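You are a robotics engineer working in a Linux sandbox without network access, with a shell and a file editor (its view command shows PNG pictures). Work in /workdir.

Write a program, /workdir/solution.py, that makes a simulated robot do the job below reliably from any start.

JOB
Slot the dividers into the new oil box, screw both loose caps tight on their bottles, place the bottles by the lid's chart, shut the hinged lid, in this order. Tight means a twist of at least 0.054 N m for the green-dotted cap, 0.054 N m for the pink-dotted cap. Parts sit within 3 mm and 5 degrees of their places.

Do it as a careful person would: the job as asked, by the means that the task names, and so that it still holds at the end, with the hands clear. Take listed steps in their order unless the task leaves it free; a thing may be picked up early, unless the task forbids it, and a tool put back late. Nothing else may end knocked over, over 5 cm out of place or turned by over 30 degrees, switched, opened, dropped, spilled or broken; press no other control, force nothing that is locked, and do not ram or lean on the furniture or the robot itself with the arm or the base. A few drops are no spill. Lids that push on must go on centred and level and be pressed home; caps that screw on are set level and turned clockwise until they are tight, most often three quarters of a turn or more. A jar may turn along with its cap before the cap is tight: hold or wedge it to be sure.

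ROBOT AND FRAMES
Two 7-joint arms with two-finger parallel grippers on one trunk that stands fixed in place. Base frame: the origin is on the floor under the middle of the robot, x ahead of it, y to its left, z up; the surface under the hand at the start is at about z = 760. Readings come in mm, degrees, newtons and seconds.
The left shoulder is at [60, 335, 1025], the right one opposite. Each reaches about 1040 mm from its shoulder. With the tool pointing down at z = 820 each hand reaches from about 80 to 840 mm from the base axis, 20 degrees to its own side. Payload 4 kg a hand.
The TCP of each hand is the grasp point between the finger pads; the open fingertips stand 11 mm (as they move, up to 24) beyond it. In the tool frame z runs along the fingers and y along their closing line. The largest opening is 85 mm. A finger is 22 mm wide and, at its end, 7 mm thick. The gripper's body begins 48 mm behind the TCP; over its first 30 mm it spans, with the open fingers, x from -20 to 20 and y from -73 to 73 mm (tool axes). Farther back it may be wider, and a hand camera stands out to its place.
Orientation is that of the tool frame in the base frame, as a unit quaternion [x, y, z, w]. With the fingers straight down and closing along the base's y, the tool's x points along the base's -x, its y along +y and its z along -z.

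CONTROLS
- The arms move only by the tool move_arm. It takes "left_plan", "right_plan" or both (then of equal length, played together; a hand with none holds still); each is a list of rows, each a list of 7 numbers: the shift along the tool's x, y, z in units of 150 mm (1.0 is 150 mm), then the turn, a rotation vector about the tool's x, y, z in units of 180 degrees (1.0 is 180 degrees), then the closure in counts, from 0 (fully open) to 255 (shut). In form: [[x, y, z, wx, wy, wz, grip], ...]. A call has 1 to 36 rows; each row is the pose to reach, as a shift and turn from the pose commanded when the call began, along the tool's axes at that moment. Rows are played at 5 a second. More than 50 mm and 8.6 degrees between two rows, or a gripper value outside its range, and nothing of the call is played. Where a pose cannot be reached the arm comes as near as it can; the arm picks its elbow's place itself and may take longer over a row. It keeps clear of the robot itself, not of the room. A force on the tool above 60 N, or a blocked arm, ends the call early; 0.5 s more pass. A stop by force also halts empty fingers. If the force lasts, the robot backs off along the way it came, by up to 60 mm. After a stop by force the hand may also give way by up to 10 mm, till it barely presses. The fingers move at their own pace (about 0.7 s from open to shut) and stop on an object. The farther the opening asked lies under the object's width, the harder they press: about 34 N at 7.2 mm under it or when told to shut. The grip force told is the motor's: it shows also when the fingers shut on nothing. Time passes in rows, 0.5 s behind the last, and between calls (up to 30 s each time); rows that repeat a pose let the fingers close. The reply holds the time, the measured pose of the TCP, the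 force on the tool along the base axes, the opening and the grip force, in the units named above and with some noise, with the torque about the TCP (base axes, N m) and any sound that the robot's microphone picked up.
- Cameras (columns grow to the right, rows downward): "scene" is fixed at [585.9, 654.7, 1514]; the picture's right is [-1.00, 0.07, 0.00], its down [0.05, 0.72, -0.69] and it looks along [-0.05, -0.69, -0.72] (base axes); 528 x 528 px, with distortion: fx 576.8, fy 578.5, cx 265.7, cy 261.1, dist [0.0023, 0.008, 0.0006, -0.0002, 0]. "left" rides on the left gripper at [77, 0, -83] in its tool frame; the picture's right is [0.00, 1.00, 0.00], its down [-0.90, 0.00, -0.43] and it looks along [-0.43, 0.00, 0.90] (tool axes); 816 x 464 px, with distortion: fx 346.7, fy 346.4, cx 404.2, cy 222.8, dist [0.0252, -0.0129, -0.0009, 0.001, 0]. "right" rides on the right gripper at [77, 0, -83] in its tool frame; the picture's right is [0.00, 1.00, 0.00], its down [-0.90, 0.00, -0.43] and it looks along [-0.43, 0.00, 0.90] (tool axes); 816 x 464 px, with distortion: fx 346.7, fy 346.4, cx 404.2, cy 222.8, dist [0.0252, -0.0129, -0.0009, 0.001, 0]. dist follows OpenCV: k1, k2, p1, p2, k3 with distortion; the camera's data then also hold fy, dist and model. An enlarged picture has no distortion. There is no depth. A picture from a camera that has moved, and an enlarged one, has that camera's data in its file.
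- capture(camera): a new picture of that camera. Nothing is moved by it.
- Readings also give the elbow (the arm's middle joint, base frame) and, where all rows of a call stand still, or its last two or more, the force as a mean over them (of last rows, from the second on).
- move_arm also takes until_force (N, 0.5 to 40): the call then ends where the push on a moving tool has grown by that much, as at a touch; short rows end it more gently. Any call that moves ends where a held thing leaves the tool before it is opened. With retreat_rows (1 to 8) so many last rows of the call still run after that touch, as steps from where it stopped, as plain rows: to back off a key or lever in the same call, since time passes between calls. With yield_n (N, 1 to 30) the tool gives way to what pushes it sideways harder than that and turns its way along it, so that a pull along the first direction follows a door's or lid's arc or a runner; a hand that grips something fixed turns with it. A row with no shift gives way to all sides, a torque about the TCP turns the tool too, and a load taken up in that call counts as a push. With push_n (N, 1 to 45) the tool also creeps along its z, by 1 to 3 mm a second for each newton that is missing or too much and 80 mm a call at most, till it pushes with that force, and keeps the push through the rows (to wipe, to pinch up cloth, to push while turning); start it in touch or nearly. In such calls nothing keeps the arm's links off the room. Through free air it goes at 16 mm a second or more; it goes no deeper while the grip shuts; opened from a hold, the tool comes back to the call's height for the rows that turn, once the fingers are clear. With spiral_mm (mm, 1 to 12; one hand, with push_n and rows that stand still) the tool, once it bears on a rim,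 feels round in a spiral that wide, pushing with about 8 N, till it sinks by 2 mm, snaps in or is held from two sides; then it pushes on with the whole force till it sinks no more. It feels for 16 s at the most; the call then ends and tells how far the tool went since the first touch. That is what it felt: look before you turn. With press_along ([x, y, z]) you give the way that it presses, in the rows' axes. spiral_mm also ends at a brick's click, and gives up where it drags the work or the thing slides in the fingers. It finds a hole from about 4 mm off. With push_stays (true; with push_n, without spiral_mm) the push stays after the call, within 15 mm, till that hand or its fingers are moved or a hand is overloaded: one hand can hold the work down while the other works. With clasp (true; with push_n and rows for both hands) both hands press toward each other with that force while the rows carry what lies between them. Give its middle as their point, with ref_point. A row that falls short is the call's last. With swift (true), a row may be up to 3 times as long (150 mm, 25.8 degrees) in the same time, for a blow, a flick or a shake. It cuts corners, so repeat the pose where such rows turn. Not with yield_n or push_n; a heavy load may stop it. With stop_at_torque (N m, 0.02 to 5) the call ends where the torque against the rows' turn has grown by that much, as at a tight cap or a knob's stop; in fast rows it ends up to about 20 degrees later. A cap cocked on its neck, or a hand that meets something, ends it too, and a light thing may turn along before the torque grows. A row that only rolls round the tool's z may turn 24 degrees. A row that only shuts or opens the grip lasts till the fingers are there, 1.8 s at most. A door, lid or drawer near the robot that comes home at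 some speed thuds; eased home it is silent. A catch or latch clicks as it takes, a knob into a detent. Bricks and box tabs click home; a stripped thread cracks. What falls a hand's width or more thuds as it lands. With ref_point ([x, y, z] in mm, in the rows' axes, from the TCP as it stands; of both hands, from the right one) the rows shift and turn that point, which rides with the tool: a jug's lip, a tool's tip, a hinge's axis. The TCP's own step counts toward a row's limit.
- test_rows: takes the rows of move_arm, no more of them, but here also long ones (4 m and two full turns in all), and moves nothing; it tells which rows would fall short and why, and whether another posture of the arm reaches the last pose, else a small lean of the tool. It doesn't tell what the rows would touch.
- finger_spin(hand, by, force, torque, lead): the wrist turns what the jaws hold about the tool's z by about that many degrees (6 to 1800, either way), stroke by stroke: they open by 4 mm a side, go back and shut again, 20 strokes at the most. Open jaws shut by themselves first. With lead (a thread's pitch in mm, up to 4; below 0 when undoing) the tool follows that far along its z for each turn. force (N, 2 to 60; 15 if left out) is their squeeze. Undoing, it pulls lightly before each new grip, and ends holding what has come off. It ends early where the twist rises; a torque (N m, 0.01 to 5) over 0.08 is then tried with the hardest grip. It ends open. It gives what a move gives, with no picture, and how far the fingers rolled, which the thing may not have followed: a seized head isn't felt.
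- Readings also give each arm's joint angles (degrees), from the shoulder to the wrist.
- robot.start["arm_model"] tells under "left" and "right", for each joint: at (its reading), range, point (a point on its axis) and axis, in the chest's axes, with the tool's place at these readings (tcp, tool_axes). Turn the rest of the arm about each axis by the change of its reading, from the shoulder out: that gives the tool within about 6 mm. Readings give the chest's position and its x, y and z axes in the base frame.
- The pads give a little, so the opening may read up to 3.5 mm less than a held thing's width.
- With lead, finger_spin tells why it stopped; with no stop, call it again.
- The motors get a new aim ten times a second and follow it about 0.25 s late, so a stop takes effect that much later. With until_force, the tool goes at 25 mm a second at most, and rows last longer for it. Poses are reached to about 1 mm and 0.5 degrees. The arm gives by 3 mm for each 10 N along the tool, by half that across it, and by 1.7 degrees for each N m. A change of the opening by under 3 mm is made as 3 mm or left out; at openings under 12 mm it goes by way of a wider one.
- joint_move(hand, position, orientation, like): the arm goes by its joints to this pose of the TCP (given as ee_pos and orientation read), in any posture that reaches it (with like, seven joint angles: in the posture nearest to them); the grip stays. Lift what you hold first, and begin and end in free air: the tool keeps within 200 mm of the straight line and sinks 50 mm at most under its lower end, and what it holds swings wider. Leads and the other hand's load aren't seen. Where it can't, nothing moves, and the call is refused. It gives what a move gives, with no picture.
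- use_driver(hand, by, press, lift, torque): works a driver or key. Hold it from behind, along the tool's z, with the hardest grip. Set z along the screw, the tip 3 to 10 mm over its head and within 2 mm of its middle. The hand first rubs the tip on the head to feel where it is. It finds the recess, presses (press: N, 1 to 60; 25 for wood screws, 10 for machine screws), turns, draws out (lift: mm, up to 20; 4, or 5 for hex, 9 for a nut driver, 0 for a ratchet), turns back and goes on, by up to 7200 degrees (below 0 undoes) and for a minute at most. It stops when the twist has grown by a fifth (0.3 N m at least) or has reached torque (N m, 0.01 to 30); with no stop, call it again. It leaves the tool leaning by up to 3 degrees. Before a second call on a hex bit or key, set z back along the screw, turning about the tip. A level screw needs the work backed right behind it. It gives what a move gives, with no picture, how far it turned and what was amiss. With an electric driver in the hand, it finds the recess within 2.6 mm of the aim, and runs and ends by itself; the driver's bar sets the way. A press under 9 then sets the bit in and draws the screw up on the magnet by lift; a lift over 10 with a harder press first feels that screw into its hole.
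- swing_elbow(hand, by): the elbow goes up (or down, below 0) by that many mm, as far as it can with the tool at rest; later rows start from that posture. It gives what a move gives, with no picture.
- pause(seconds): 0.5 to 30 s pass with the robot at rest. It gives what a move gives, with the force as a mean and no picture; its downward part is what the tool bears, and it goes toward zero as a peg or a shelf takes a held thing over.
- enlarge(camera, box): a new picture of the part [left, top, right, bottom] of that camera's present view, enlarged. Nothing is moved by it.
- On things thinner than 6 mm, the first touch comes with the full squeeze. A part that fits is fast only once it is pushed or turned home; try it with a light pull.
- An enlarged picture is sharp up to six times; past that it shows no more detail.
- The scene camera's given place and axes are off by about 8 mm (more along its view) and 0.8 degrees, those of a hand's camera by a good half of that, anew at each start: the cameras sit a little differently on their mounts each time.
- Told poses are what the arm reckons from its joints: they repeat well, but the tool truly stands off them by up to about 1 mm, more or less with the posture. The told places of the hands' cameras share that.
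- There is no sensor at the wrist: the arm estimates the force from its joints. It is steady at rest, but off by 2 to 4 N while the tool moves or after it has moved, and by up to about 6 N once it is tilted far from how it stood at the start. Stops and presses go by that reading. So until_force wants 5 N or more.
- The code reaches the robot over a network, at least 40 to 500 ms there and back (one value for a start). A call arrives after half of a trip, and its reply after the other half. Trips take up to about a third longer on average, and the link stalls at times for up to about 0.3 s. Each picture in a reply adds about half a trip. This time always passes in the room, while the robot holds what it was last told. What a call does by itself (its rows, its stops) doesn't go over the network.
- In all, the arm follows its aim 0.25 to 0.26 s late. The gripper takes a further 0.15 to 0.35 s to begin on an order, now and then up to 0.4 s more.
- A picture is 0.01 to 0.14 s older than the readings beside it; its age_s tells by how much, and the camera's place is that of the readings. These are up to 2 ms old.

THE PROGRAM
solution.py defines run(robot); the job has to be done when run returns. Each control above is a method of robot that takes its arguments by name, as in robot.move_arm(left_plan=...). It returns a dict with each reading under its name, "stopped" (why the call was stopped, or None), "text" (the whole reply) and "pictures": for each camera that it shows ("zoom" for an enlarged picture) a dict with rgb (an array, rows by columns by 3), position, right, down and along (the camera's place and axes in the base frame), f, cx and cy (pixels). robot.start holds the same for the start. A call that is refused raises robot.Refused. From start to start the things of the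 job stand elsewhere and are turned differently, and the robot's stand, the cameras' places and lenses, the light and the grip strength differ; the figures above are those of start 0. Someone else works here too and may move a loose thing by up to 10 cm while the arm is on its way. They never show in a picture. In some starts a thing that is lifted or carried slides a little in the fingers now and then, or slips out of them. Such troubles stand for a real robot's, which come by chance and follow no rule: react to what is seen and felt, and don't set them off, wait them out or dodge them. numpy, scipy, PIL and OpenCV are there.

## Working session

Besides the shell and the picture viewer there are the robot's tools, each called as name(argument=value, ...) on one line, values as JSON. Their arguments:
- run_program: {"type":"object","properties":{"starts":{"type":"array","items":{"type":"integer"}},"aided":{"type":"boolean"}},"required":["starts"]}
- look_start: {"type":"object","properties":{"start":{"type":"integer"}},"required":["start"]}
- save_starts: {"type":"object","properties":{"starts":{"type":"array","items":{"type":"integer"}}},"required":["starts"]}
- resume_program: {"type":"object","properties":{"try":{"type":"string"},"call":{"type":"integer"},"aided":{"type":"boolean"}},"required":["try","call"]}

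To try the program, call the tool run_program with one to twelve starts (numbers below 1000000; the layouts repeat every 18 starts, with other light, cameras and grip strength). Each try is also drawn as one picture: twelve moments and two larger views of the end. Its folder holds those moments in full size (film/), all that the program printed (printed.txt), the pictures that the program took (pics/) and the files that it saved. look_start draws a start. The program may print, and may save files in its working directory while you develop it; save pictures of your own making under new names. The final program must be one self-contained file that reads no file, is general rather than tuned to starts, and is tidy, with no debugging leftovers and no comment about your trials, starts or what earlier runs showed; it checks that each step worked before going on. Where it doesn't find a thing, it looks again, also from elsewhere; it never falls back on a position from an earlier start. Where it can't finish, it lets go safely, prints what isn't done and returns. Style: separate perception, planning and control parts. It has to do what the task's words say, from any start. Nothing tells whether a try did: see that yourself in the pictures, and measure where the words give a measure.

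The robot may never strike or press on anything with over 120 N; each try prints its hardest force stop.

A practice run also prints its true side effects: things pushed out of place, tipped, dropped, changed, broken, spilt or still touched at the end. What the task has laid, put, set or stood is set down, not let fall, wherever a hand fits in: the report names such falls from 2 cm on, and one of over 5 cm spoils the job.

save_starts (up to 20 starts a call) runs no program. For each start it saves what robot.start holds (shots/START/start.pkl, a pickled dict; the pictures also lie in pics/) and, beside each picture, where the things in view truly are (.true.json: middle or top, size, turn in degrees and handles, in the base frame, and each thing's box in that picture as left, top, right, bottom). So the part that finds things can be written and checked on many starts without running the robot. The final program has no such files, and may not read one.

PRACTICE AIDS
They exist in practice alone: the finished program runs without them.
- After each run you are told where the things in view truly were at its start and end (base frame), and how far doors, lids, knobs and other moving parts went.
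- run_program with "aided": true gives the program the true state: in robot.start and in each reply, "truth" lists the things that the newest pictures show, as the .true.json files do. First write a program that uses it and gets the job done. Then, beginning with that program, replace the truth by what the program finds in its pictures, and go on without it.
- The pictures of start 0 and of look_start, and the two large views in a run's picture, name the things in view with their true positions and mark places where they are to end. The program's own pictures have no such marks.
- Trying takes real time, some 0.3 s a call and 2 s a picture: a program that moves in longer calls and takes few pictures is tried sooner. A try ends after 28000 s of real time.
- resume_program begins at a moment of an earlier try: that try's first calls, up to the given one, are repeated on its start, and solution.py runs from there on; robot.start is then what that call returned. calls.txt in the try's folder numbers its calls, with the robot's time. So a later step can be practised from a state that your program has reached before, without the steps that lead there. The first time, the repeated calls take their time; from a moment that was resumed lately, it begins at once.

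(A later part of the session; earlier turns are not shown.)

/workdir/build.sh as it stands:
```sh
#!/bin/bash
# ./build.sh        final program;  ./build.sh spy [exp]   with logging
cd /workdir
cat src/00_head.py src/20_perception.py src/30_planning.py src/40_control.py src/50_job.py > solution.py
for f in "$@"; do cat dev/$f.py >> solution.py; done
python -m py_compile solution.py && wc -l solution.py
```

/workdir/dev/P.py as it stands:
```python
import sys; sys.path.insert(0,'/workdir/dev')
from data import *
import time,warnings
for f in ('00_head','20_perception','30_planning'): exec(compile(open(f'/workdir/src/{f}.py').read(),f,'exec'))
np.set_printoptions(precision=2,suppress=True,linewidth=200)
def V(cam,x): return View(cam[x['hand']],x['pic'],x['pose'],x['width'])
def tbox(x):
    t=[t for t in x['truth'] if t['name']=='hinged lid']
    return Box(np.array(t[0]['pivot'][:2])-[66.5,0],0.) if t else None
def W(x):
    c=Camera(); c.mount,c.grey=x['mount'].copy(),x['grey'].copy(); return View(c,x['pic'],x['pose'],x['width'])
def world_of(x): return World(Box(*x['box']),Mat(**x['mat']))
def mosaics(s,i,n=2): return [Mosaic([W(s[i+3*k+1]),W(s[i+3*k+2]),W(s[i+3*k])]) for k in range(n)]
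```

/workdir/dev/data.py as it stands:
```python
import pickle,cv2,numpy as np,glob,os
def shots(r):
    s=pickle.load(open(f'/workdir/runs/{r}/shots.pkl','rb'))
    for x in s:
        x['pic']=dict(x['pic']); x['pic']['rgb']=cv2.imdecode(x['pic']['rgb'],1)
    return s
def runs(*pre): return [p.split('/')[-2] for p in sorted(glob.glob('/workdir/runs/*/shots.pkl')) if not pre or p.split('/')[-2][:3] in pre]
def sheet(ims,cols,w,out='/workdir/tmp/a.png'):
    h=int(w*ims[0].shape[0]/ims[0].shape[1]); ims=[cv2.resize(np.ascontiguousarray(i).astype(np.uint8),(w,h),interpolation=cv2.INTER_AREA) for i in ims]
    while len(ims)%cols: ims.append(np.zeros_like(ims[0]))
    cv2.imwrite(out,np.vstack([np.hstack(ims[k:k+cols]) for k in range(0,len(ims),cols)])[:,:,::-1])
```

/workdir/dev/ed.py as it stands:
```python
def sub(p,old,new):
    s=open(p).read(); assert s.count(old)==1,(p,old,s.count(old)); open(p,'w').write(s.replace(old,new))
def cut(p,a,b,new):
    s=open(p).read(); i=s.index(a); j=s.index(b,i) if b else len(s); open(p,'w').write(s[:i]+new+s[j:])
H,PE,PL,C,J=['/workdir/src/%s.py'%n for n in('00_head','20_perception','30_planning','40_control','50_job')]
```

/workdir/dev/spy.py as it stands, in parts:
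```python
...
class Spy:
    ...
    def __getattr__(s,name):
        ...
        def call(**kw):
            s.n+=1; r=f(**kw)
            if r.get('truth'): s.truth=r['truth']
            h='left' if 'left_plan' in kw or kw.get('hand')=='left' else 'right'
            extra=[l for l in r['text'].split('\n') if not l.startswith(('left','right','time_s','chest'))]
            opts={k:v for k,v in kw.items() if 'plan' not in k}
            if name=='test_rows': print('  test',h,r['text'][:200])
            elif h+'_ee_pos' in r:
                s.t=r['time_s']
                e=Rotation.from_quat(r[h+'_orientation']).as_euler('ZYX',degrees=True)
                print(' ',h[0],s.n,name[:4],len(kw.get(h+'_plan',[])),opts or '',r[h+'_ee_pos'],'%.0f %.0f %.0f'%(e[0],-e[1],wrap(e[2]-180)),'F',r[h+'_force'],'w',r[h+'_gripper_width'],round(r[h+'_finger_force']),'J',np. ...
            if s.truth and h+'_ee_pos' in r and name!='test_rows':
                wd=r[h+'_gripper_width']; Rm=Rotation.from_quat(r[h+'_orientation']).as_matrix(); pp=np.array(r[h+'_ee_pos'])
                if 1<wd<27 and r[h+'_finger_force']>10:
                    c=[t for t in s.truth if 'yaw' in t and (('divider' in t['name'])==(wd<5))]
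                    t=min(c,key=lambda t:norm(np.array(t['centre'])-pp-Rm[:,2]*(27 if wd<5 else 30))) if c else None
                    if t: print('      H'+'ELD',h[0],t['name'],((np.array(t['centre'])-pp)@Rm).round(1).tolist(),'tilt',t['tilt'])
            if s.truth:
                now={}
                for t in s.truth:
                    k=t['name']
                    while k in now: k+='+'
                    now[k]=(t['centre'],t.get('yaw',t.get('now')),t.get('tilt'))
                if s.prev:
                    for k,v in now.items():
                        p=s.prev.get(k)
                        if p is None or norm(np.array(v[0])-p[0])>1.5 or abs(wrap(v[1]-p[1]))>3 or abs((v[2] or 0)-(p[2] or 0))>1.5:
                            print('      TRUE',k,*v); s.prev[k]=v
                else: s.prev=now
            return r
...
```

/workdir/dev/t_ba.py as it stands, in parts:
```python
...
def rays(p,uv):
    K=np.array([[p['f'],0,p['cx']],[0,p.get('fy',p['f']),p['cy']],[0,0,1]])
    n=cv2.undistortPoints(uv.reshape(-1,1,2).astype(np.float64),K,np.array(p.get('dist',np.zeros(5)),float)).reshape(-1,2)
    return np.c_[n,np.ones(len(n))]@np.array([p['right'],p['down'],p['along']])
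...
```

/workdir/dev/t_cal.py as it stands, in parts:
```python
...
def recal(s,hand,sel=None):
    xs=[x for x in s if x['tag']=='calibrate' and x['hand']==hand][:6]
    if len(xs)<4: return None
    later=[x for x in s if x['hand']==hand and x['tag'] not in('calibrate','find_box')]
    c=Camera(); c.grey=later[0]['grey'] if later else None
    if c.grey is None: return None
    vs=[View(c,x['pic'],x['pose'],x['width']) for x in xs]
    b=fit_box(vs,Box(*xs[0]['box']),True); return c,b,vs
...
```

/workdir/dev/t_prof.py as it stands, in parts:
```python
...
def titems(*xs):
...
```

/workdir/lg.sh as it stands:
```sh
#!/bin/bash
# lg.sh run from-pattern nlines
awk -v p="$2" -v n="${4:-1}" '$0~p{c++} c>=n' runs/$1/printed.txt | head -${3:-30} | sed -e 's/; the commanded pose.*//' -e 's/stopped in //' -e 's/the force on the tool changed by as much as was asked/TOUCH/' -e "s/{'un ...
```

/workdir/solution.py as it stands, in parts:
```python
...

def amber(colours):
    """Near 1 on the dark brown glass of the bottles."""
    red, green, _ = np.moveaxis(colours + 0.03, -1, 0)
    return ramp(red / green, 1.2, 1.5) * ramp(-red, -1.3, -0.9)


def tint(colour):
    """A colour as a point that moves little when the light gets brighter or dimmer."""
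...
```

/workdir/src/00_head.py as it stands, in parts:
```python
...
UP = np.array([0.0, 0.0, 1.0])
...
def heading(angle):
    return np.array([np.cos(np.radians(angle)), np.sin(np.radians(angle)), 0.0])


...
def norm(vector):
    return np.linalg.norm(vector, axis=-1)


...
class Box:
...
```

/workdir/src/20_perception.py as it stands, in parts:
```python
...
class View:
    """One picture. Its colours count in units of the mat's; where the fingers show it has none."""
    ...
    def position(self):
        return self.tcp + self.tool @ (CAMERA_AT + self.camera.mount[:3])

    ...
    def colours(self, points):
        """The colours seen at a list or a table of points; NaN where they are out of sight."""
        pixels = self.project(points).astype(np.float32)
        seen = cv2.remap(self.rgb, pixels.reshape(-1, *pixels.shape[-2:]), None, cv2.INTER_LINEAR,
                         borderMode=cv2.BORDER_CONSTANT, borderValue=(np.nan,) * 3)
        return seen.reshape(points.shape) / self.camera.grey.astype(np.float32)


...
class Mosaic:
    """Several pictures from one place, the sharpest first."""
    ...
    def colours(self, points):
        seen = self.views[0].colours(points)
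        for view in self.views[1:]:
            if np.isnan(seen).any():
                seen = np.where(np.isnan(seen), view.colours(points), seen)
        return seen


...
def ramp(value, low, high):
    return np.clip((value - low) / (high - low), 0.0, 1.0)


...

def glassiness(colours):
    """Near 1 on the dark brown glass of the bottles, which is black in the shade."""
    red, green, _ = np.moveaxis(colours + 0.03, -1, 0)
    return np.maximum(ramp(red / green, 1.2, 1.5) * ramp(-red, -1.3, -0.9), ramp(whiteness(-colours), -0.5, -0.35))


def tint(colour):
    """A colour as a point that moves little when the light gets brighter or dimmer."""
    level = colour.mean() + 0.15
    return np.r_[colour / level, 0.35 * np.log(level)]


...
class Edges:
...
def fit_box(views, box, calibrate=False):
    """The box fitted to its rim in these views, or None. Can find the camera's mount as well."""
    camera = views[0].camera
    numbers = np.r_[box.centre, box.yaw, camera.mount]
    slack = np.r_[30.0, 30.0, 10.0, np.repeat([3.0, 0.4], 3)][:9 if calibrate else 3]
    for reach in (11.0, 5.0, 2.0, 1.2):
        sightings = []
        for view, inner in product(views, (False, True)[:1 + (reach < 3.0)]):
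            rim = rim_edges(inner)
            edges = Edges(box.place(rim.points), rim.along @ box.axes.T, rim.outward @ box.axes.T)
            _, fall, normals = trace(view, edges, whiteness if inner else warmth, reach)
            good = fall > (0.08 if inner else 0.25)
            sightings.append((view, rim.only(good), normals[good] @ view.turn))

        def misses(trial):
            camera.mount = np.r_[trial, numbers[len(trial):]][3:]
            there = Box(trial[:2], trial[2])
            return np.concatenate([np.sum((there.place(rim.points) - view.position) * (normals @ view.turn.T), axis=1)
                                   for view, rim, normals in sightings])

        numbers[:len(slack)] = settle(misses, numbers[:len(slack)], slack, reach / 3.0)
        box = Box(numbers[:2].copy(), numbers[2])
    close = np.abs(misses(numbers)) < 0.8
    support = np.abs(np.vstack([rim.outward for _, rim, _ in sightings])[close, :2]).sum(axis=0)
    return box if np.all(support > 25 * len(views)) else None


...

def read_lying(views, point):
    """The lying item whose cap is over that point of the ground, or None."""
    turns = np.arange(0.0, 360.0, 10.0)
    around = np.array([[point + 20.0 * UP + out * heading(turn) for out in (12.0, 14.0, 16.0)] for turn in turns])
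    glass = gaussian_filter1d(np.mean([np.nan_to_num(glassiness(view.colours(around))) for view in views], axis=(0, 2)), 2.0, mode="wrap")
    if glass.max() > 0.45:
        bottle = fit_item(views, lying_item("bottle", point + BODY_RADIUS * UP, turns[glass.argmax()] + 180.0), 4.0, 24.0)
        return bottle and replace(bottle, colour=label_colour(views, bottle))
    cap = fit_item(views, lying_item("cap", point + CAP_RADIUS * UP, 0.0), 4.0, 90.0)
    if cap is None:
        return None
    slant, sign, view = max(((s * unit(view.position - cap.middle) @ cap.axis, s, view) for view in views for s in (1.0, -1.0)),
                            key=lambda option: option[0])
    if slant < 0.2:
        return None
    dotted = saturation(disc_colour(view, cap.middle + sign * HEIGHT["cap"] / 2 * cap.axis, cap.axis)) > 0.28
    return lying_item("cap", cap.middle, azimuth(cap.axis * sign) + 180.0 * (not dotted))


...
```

View /workdir/tmp/a.png

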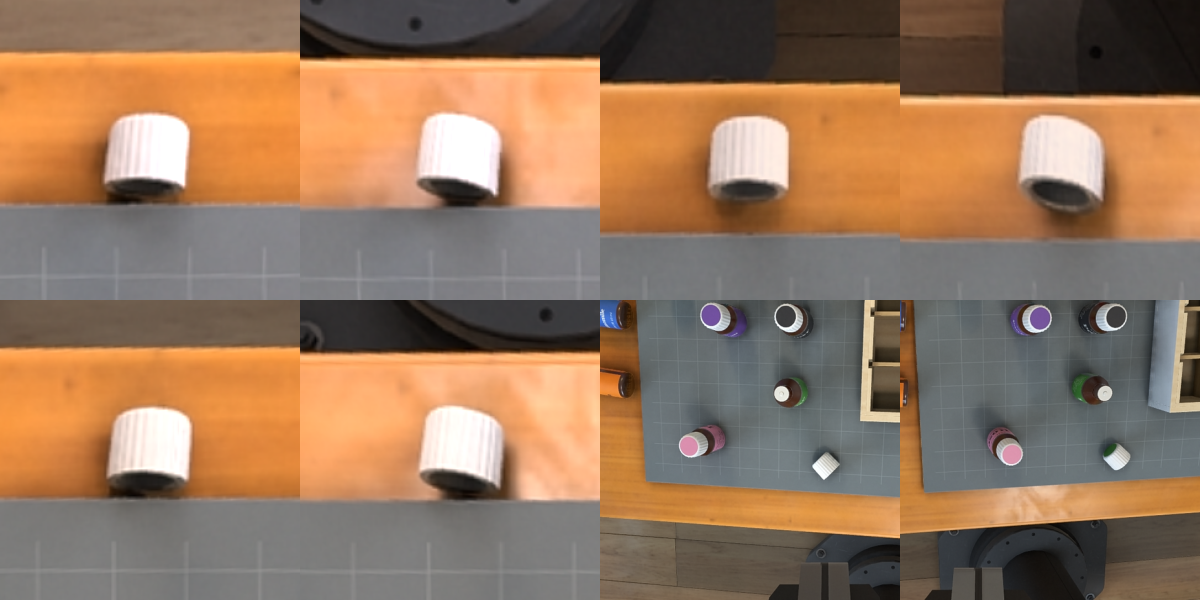

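```bash
cd /workdir/dev && python - <<'E'
from ed import *
cut(PE,'def glassiness','def tint','''def amber(colours):
    """Near 1 on the dark brown glass of the bottles."""
    red, green, _ = np.moveaxis(colours + 0.03, -1, 0)
    return ramp(red / green, 1.15, 1.4) * ramp(-red, -1.2, -0.85)


''')
cut(PE,'def read_lying','    if glass.max()','''def glass_around(views, point, distances):
    """For every five degrees round the point, how much glass shows at one of these distances."""
    spots = np.array([[point + out * heading(turn) + aside * heading(turn + 90.0) for aside in (-6.0, -2.0, 2.0, 6.0)]
                      for turn in np.arange(0.0, 360.0, 5.0) for out in distances])
    glass = np.nan_to_num([amber(view.colours(spots)) for view in views]).reshape(len(views), 72, len(distances), 4)
    return glass.mean(axis=3).max(axis=(0, 2))


def read_lying(views, point):
    """The lying item whose cap is over that point of the ground, or None."""
    shoulder, foot = (glass_around(views, point + 22.0 * UP, np.arange(*span, 1.5)) for span in ((12.0, 19.0), (45.0, 56.0)))
    glass = gaussian_filter1d(np.minimum(shoulder, foot), 1.0, mode="wrap")
''')
sub(PE,'turns[glass.argmax()] + 180.0','5.0 * glass.argmax() + 180.0')
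E
cat > t_g.py <<'E'
from t_cal import *
R={}
for r in ['017_start199','017_start206','017_start213','018_start0']:
    s=shots(r); c,b,_=recal(s,'left'); V_=lambda x:View(c,x['pic'],x['pose'],x['width'])
    idx=[k for k,x in enumerate(s) if x['tag']=='survey_items' and x['target'] is None]
    for k in idx[:12]:
        m=Mosaic([V_(s[k+1]),V_(s[k+2]),V_(s[k])])
        for kind,cc,ly,n,yaw in titems(*s[k:k+3]):
            if not ly: continue
            a=heading(yaw+90); a*=np.sign(a[1]); p=cc+21.5*a*(kind=='bottle'); p[2]=760 if cc[2]<775 else 769
            q=[glass_around([m], p + 22.0 * UP, np.arange(*span, 1.5)) for span in ((12.0, 19.0), (45.0, 56.0))]
            R.setdefault((r[-3:],n[:5]),{}).setdefault(tuple((m.position[:2]/100).round()),q)
for k,v in R.items():
    v=np.array(list(v.values())); f=lambda v:gaussian_filter1d(v.max(0).min(0),1.,mode='wrap')
    print(k,np.array([f(v[i:i+1]).max() for i in range(len(v))]),'two %.2f all %.2f'%(f(v[:2]).max(),f(v).max()),f(v[:2]).argmax()*5)
E
python t_g.py
```

```text
('199', 'chamo') [0.63 0.65 0.82 0.79 0.64] two 0.98 all 0.99 270
('206', 'pink-') [0. 0.] two 0.01 all 0.01 245
('213', 'green') [0.43 0.55 0.   0.65 0.58 0.6 ] two 0.56 all 0.93 185
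('rt0', 'chamo') [0.73 0.68 0.79 0.85 0.88 0.69] two 0.81 all 0.97 260
('rt0', 'manda') [0.8  0.69 0.73 0.97 0.89 0.69] two 0.85 all 1.00 265
('rt0', 'green') [0. 0. 0. 0. 0. 0.] two 0.01 all 0.01 250
```

```bash
cd /workdir/dev && python - <<'E'
from ed import *
cut(PE,'def glass_around','def read_lying','''def glass_around(views, point, distances):
    """For every five degrees round the point, how clearly a strip of glass shows at one of these distances."""
    spots = np.array([[point + out * heading(turn) + aside * heading(turn + 90.0) for aside in (-18.0, -6.0, -2.0, 2.0, 6.0, 18.0)]
                      for turn in np.arange(0.0, 360.0, 5.0) for out in distances])
    glass = np.nan_to_num([amber(view.colours(spots)) for view in views]).reshape(len(views), 72, len(distances), -1)
    return (glass[..., 1:-1].mean(axis=3) - glass[..., [0, -1]].mean(axis=3)).max(axis=(0, 2))


''')
E
python t_g.py;  python t_items2.py 017 018 | cut -c1-200
```

```text
('199', 'chamo') [0.57 0.64 0.72 0.77 0.57] two 0.82 all 0.90 270
('206', 'pink-') [0. 0.] two 0.01 all 0.01 245
('213', 'green') [0.35 0.29 0.   0.16 0.5  0.02] two 0.36 all 0.63 165
('rt0', 'chamo') [0.64 0.65 0.65 0.79 0.87 0.66] two 0.71 all 0.94 265
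('rt0', 'manda') [0.75 0.69 0.72 0.81 0.87 0.68] two 0.82 all 0.97 265
('rt0', 'green') [0. 0. 0. 0. 0. 0.] two 0.01 all 0.01 250
017_start199 1 groups; max spread 1.0
017_start206 1 groups; max spread 0.9
017_start213 20 2 [30, 25] ['yaw green-dotted 178/170'] 0.9 0.2
017_start213 20 6 [30, 25, 50, 37, 24, 38] ['MISS cap green-dotted lying', 'FALSE bottle [326.  88. 772.] [1. 0. 0.]'] 0.6 0.9
017_start213 1 groups; max spread 0.9
018_start0 120 4 [29, 23, 29, 27] ['MISS bottle juniper', 'FALSE cap [665. 149. 769.] [0. 0. 1.]', 'FALSE cap [668. 175. 769.] [0. 0. 1.]', 'FALSE cap [669. 244. 769.] [0. 0. 1.]', 'FALSE cap [484. 20
018_start0 16 groups; max spread 1.8
```

```bash
cd /workdir/dev && python - <<'E'
from ed import *
sub(PE,'.mean(axis=3)).max(axis=(0, 2))','.mean(axis=3)).max(axis=2).mean(axis=0)')
sub(PE,'glass.max() > 0.45','glass.max() > 0.42')
E
sed -i "s/gaussian_filter1d(v.max(0).min(0)/gaussian_filter1d(v.mean(0).min(0)/" t_g.py; python t_g.py;  python t_items2.py 017 018 | cut -c1-120; cd ..; sed -i "s/            if name=='test_rows': print/            if name=='pause': s.t=r['time_s']; return r\n            if name=='test_rows': print/" dev/spy.py; ./build.sh spy
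```

```text
('199', 'chamo') [0.57 0.64 0.72 0.77 0.57] two 0.69 all 0.64 270
('206', 'pink-') [0. 0.] two 0.01 all 0.01 245
('213', 'green') [0.35 0.29 0.   0.16 0.5  0.02] two 0.14 all 0.22 130
('rt0', 'chamo') [0.64 0.65 0.65 0.79 0.87 0.66] two 0.67 all 0.72 265
('rt0', 'manda') [0.75 0.69 0.72 0.81 0.87 0.68] two 0.75 all 0.76 265
('rt0', 'green') [0. 0. 0. 0. 0. 0.] two 0.00 all 0.00 245
017_start199 1 groups; max spread 1.0
017_start206 1 groups; max spread 0.9
017_start213 20 2 [30, 25] ['yaw green-dotted 178/170'] 0.9 0.2
017_start213 20 6 [30, 25, 50, 37, 24, 38] ['yaw green-dotted 177/170'] 1.1 1.1
017_start213 1 groups; max spread 1.1
018_start0 120 4 [29, 23, 29, 27] ['MISS bottle juniper', 'FALSE cap [665. 149. 769.] [0. 0. 1.]', 'FALSE cap [668. 175.
018_start0 16 groups; max spread 1.8
1922 solution.py
```

run_program(starts=[0,206], aided=true)

```text
start 0: the program ran to its end; ended at 1145 s after 694 calls; force stops 0; side effects: none; picture: runs/019_start0/film.png
truly, at the start (base frame, mm): long divider middle [660.0, -215.0, 785.0], turned -90.0 degrees; short divider middle [560.0, -215.0, 785.0], turned -90.0 degrees; long divider middle [610.0, -215.0, 785.0], turned -90.0 degrees; short divider middle [510.0, -215.0, 785.0], turned -90.0 degrees; patchouli oil bottle middle [600.0, 163.0, 799.0], turned -115.0 degrees; lime oil bottle middle [540.0, 105.0, 797.0], turned -78.0 degrees; clove oil bottle middle [660.0, 105.0, 799.0], turned -91.0 degrees; jasmine oil bottle middle [660.0, 221.0, 799.0], turned -104.0 degrees; chamomile oil bottle middle [608.0, 297.0, 773.0], turned -6.0 degrees; rose oil bottle middle [540.0, 159.0, 797.0], turned -80.0 degrees; pepper oil bottle middle [600.0, 101.0, 799.0], turned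 -93.0 degrees; mandarin oil bottle middle [544.0, 299.0, 772.0], turned 173.0 degrees; juniper oil bottle middle [660.0, 159.0, 799.0], turned -69.0 degrees; green-dotted cap middle [432.0, 130.0, 770.0], turned -97.0 degrees; pink-dotted cap middle [495.0, 183.0, 778.0], turned -113.0 degrees; hinged lid middle [703.0, -20.0, 868.0], turned to 108.0 degrees (shut 0.0, open 108.0)
truly, at the end (base frame, mm): long divider middle [590.0, -2.0, 790.0], turned 0.0 degrees; short divider middle [611.0, -21.0, 790.0], turned -90.0 degrees; long divider middle [590.0, -39.0, 790.0], turned 0.0 degrees; short divider middle [571.0, -21.0, 790.0], turned -90.0 degrees; patchouli oil bottle middle [600.0, 163.0, 799.0], turned -115.0 degrees; lime oil bottle middle [631.0, -20.0, 802.0], turned -141.0 degrees; clove oil bottle middle [658.0, 102.0, 799.0], turned -91.0 degrees; jasmine oil bottle middle [660.0, 221.0, 799.0], turned -104.0 degrees; chamomile oil bottle middle [608.0, 297.0, 773.0], turned -6.0 degrees; pepper oil bottle middle [550.0, 17.0, 804.0], turned -123.0 degrees; mandarin oil bottle middle [544.0, 299.0, 772.0], turned 173.0 degrees; juniper oil bottle middle [660.0, 159.0, 799.0], turned -69.0 degrees; green-dotted cap middle [631.0, -20.0, 825.0], turned 128.0 degrees; hinged lid middle [703.0, -20.0, 868.0], turned to 108.0 degrees (shut 0.0, open 108.0); shaker lid middle [764.0, 401.0, 830.0], turned -80.0 degrees; dry leaf middle [730.0, -410.0, 762.0], turned -60.0 degrees
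truly, parts that move: hinged lid turns from 0 (shut) to 108 (open) degrees: 108 at the start, 108 to 108 on the way, 108 at the end
                                                                                                                                                                                                                                                                                                                                                                                                                                                                                                                                                                                                                                                                                                                                                                                                                                                                                                                                                                                                                                                                                                                                                                                                                                                                                                                                                                                                                                                                                                                                                                                                                                                                                                                                                                                                                                                                                                                                                                                                                                                                                                                                                                                                                                                                                                                                                          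                                                                                                                                                                                                                     
END t 1144.8 cpu 51

start 206: the program ran to its end; ended at 959 s after 653 calls; force stops 0; side effects: none; picture: runs/019_start206/film.png
truly, at the start (base frame, mm): long divider middle [660.0, -165.0, 785.0], turned -90.0 degrees; short divider middle [560.0, -165.0, 785.0], turned -90.0 degrees; long divider middle [610.0, -165.0, 785.0], turned -90.0 degrees; short divider middle [510.0, -165.0, 785.0], turned -90.0 degrees; patchouli oil bottle middle [600.0, 213.0, 799.0], turned -115.0 degrees; lime oil bottle middle [507.0, 133.0, 797.0], turned -120.0 degrees; clove oil bottle middle [660.0, 155.0, 799.0], turned -91.0 degrees; jasmine oil bottle middle [660.0, 271.0, 799.0], turned -104.0 degrees; chamomile oil bottle middle [600.0, 267.0, 799.0], turned -67.0 degrees; rose oil bottle middle [526.0, 198.0, 797.0], turned 158.0 degrees; pepper oil bottle middle [616.0, 160.0, 799.0], turned -99.0 degrees; mandarin oil bottle middle [540.0, 271.0, 799.0], turned -106.0 degrees; juniper oil bottle middle [685.0, 221.0, 799.0], turned -139.0 degrees; green-dotted cap middle [491.0, 73.0, 778.0], turned -90.0 degrees; pink-dotted cap middle [432.0, 198.0, 770.0], turned -96.0 degrees; hinged lid middle [703.0, 30.0, 868.0], turned to 108.0 degrees (shut 0.0, open 108.0)
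truly, at the end (base frame, mm): long divider middle [588.0, 48.0, 790.0], turned 0.0 degrees; short divider middle [608.0, 29.0, 790.0], turned -90.0 degrees; long divider middle [589.0, 11.0, 790.0], turned 0.0 degrees; short divider middle [568.0, 30.0, 790.0], turned -90.0 degrees; patchouli oil bottle middle [600.0, 213.0, 799.0], turned -115.0 degrees; lime oil bottle middle [629.0, 30.0, 802.0], turned 175.0 degrees; clove oil bottle middle [659.0, 152.0, 799.0], turned -91.0 degrees; jasmine oil bottle middle [660.0, 271.0, 799.0], turned -104.0 degrees; chamomile oil bottle middle [600.0, 267.0, 799.0], turned -67.0 degrees; rose oil bottle middle [531.0, 196.0, 797.0], turned 77.0 degrees; pepper oil bottle middle [616.0, 160.0, 799.0], turned -99.0 degrees; mandarin oil bottle middle [540.0, 271.0, 799.0], turned -106.0 degrees; juniper oil bottle middle [685.0, 221.0, 799.0], turned -139.0 degrees; green-dotted cap middle [629.0, 30.0, 825.0], turned 172.0 degrees; pink-dotted cap middle [531.0, 196.0, 820.0], turned 80.0 degrees; hinged lid middle [701.0, 30.0, 868.0], turned to 108.0 degrees (shut 0.0, open 108.0)
truly, parts that move: hinged lid turns from 0 (shut) to 108 (open) degrees: 108 at the start, 108 to 108 on the way, 108 at the end
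                                                                                                                                                                                                                                                                                                                                                                                                                                                                                                                                                                                                                                                                                                                                                                                                                                                                                                                                                                                                                                                                                                                                                                                                                                                                                                                                                                                                                                                                                                                                                                                                                                                                                                                                                                                                                                                                                                                                                                                                                                                                                                                                                                                                                                                                                                                                                                                                                                                                                                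                                                                                
END t 958.9 cpu 45
```

```bash
cd /workdir; for r in 019_start0 019_start206; do grep -n "Setback\|^== [^l]\|== lay\|Done\|Not done\|Trace" runs/$r/printed.txt | cut -c1-130 | head -44; echo; done
```

```text
39:Done: finding the box and reading its chart
54:== insert right div122[659.9, -215.0, 801.0]@90.0
90:== insert right div122[609.9, -215.0, 801.0]@90.0
128:== insert right div113[560.1, -215.0, 801.0]@90.0
167:== insert right div113[510.2, -215.0, 801.0]@90.0
204:Done: slotting the dividers
217:== screw_on left cap#3[494.0, 184.4, 769.0] open#3[538.9, 160.2, 769.0]
276:== tighten bottle#3[543.9, 160.0, 769.0]
330:== stand_up left cap#None[440.5, 130.8, 770.5] ax174
331:== lay_elsewhere left cap#None[440.5, 130.8, 770.5] ax174
367:== stand_up left cap#None[474.6, 195.5, 779.5] ax92
403:== screw_on left cap#7[473.6, 204.1, 769.0] open#7[539.3, 106.1, 769.0]
407:Setback: the thing is not where it was
424:== screw_on left cap#7[515.4, 235.3, 769.0] open#7[539.1, 106.1, 769.0]
485:== tighten bottle#7[541.0, 105.3, 769.0]
538:Done: screwing the caps tight
551:== put_in_cell left bottle#2[599.0, 102.0, 769.0]
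587:== put_in_cell left bottle#7[540.9, 104.6, 769.0]
627:== put_in_cell left bottle#6[658.8, 106.0, 769.0]
643:Setback: the box is not where it was
670:== put_in_cell left bottle#6[658.9, 105.8, 769.0]
686:Setback: the box is not where it was
713:== put_in_cell left bottle#6[658.1, 105.8, 769.0]
729:Setback: the box is not where it was
756:== put_in_cell left bottle#6[658.9, 105.6, 769.0]
772:Setback: the box is not where it was
799:== put_in_cell left bottle#6[659.1, 105.4, 769.0]
816:Setback: the box is not where it was
843:== put_in_cell left bottle#6[659.2, 105.0, 769.0]
859:Setback: the box is not where it was
886:== put_in_cell left bottle#6[658.7, 104.0, 769.0]
902:Setback: the box is not where it was
929:== put_in_cell left bottle#6[658.2, 103.4, 769.0]
945:Setback: the box is not where it was
962:Not done: placing the bottles
963:Not done: shutting the lid

38:Done: finding the box and reading its chart
53:== insert right div122[659.0, -165.6, 801.0]@90.0
89:== insert right div122[609.3, -165.5, 801.0]@90.0
125:== insert right div113[559.3, -165.6, 801.0]@90.0
164:== insert right div113[509.3, -165.3, 801.0]@90.0
221:Done: slotting the dividers
234:== stand_up left cap#None[440.8, 198.1, 770.5] ax174
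235:== lay_elsewhere left cap#None[440.8, 198.1, 770.5] ax174
266:== stand_up left cap#None[471.4, -57.5, 779.5] ax-84
305:== screw_on left cap#3[471.8, -12.1, 769.0] open#3[525.3, 198.8, 769.0]
362:== tighten bottle#3[529.6, 197.7, 769.0]
420:== screw_on left cap#7[490.6, 74.6, 769.0] open#7[506.7, 134.2, 769.0]
478:== tighten bottle#7[509.7, 132.6, 769.0]
532:Done: screwing the caps tight
545:== put_in_cell left bottle#7[509.8, 132.5, 769.0]
585:== put_in_cell left bottle#6[659.4, 156.1, 769.0]
601:Setback: the box is not where it was
628:== put_in_cell left bottle#6[658.9, 155.8, 769.0]
644:Setback: the box is not where it was
671:== put_in_cell left bottle#6[659.1, 155.5, 769.0]
687:Setback: the box is not where it was
714:== put_in_cell left bottle#6[659.6, 154.8, 769.0]
730:Setback: the box is not where it was
757:== put_in_cell left bottle#6[658.9, 153.9, 769.0]
773:Setback: the box is not where it was
801:== put_in_cell left bottle#6[657.4, 154.0, 769.0]
817:Setback: the box is not where it was
844:== put_in_cell left bottle#6[656.8, 153.9, 769.0]
860:Setback: the box is not where it was
887:== put_in_cell left bottle#6[657.7, 153.2, 769.0]
903:Setback: the box is not where it was
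920:Not done: placing the bottles
921:Not done: shutting the lid
```

```bash
cd /workdir/dev && cat > t_h.py <<'E'
from t_cal import *
s=shots('019_start0'); xs=[x for x in s if x['tag']=='put_in_cell'][:4]
for x in xs: print(x['pose'].round())
sheet([x['pic']['rgb'] for x in xs],2,640)
E
python t_h.py; cd ..; W=150 ./lg.sh 019_start0 "== put_in" 26 2 | grep -v HELD
```

```text
[549.  19. 908. -30.   0.  -0.]
[623. -17. 911. -15.  18.   0.]
[627. -50. 912. -60.  18.   0.]
[626. -49. 912. -60.  18.   0.]
== put_in_cell left bottle#7[540.9, 104.6, 769.0]
  l 441 move 11  [536.1, 107.7, 884.4] -30 18 -0 F [-0.4, -1.6, -1.7] w 32.9 0 J [30, 29, 8, 105, -12, 30, 17] t 749.8 
  shot 102 look_closely
=> look_closely bottle#7[540.9, 103.4, 769.0]
  l 444 move 1  [536.4, 106.8, 861.5] -30 18 -0 F [0.0, -1.5, -0.4] w 32.9 0 J [29, 31, 7, 106, -13, 26, 18] t 752.3 
  l 445 move 5 u6 [535.7, 105.7, 839.1] -30 18 -0 F [-1.6, -0.8, -0.7] w 32.9 0 J [28, 33, 6, 107, -14, 22, 18] t 754.1 
  l 446 move 1  [535.7, 105.9, 838.9] -30 18 -0 F [-1.7, -0.3, -0.8] w 19.6 34 J [28, 33, 6, 107, -14, 22, 19] t 755.4 
  l 447 move 4  [535.9, 105.9, 889.3] -30 18 -0 F [-0.4, 0.0, -2.7] w 19.6 34 J [29, 28, 8, 104, -12, 31, 16] t 756.9 
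      TRUE lime oil bottle [542.0, 103.0, 848.0] -157.0 1
      TRUE green-dotted cap [541.0, 102.0, 871.0] 113.0 1
  l 448 move 5  [623.9, -16.1, 910.5] -15 18 0 F [-0.1, -1.9, -2.4] w 19.6 34 J [45, 43, 20, 73, -11, 49, -11] t 758.7 
      TRUE lime oil bottle [630.0, -18.0, 869.0] -141.0 1
      TRUE green-dotted cap [630.0, -18.0, 892.0] 128.0 1
  shot 103 put_in_cell
=> locate_box box[590.0, -20.3]@0.39 0.0s
  l 451 move 1  [623.2, -18.8, 894.3] -15 18 -0 F [-0.4, -2.0, -0.3] w 19.6 34 J [45, 44, 19, 74, -11, 46, -11] t 761.2 
      TRUE lime oil bottle [630.0, -20.0, 853.0] -141.0 1
      TRUE green-dotted cap [630.0, -21.0, 876.0] 128.0 1
  l 452 move 11 u6 [623.8, -18.5, 843.9] -15 18 -0 F [-1.1, -0.3, 1.6] w 19.6 34 J [44, 48, 18, 77, -12, 40, -11] t 764.2 
      TRUE lime oil bottle [630.0, -20.0, 802.0] -141.0 1
      TRUE green-dotted cap [630.0, -21.0, 825.0] 128.0 1
```

View /workdir/tmp/a.png

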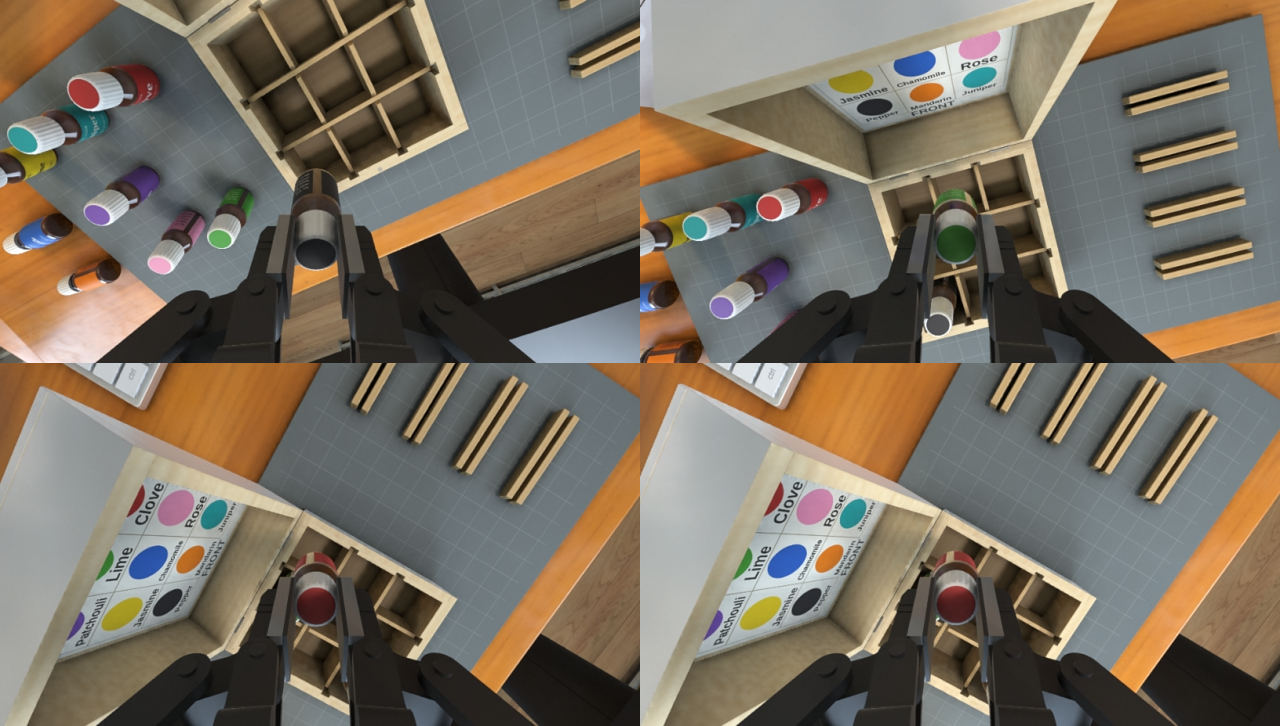

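```bash
cd /workdir/dev && python - <<'E'
from ed import *
sub(PE,'''    close = np.abs(misses(numbers)) < 0.8
    support = np.abs(np.vstack([rim.outward for _, rim, _ in sightings])[close, :2]).sum(axis=0)
    return box if np.all(support > 25 * len(views)) else None''','''    close = np.abs(misses(numbers)) < 0.8
    support = np.abs(np.vstack([rim.outward for _, rim, _ in sightings])[close, :2]).sum(axis=0)
    DBG.append(support)
    return box if np.all(support > 15 * len(views)) else None''')
E
cat > t_h2.py <<'E'
from t_cal import *
import P; P.DBG=[]
rng=np.random.default_rng(0)
for r in ('019_start0','019_start206'):
    s=shots(r); xs=[x for x in s if x['tag']=='put_in_cell'][:4]+[x for x in s if x['tag']=='insert' and x['target'] is None][::2]
    for x in xs:
        v=W(x); b=Box(*x['box']); f=fit_box([v],b); sup=P.DBG[-1]; fa=[]
        for _ in range(40):
            d=heading(rng.choice([0,90,180,270,rng.uniform(0,360)]))[:2]*rng.uniform(8,100); g=fit_box([v],Box(b.centre+d,b.yaw+rng.normal()*2))
            if g is not None and f is not None and norm(g.centre-f.centre)>2: fa.append((P.DBG[-1].min(),(g.centre-f.centre).round()))
        print(x['tag'][:3],x['pose'].round(),sup,f and (f.centre.round(1),round(f.yaw,2)),len(fa),sorted(fa,key=lambda a:-a[0])[:2])
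E
python t_h2.py | sed 's/array//g; s/np.float64//g'; python - <<'E'
from ed import *
sub(PE,'    DBG.append(support)\n','')
E
```

```text
put [549.  19. 908. -30.   0.  -0.] [51. 87.] (([589.5, -19.6]), (0.22)) 19 [((26.0), ([  0., -43.])), ((26.0), ([  0., -43.]))]
put [623. -17. 911. -15.  18.   0.] [41. 61.] (([590. , -20.3]), (0.39)) 2 [((24.0), ([98.,  0.])), ((18.0), ([86.,  1.]))]
put [627. -50. 912. -60.  18.   0.] [16. 86.] (([590.1, -20.3]), (-0.02)) 2 [((19.0), ([45.,  0.])), ((18.0), ([45.,  0.]))]
put [626. -49. 912. -60.  18.   0.] [16. 86.] (([590.1, -20.2]), (-0.03)) 3 [((17.0), ([45.,  0.])), ((17.0), ([45.,  0.]))]
ins [564.  -2. 878. 180.  -0.  -0.] [53. 82.] (([590., -20.]), (-0.08)) 0 []
ins [610. -45. 878. -90.   0.  -0.] [49. 57.] (([590. , -19.9]), (-0.11)) 1 [((26.0), ([-65.,   0.]))]
put [623.  33. 911. -15.  18.   0.] [50. 55.] (([588.5,  30.4]), (0.55)) 2 [((19.0), ([72.,  1.])), ((18.0), ([72.,  1.]))]
put [624.   2. 910. -60.  18.  -0.] [11. 88.] None 0 []
put [624.   1. 911. -60.  18.   0.] [11. 89.] None 0 []
put [625.   0. 911. -60.  18.   0.] [ 9. 89.] None 0 []
ins [565.  48. 878. 180.  -0.   0.] [55. 78.] (([589.5,  29.4]), (-0.08)) 0 []
ins [609.   4. 879. -90.  -0.  -0.] [43. 58.] (([588.8,  29.5]), (-0.27)) 8 [((28.0), ([-65.,   0.])), ((28.0), ([-65.,   0.]))]
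ins [568.   5. 878. -90.   0.  -0.] [44. 58.] (([588. ,  29.1]), (-0.13)) 9 [((24.0), ([-76.,   0.])), ((24.0), ([-76.,   0.]))]
```

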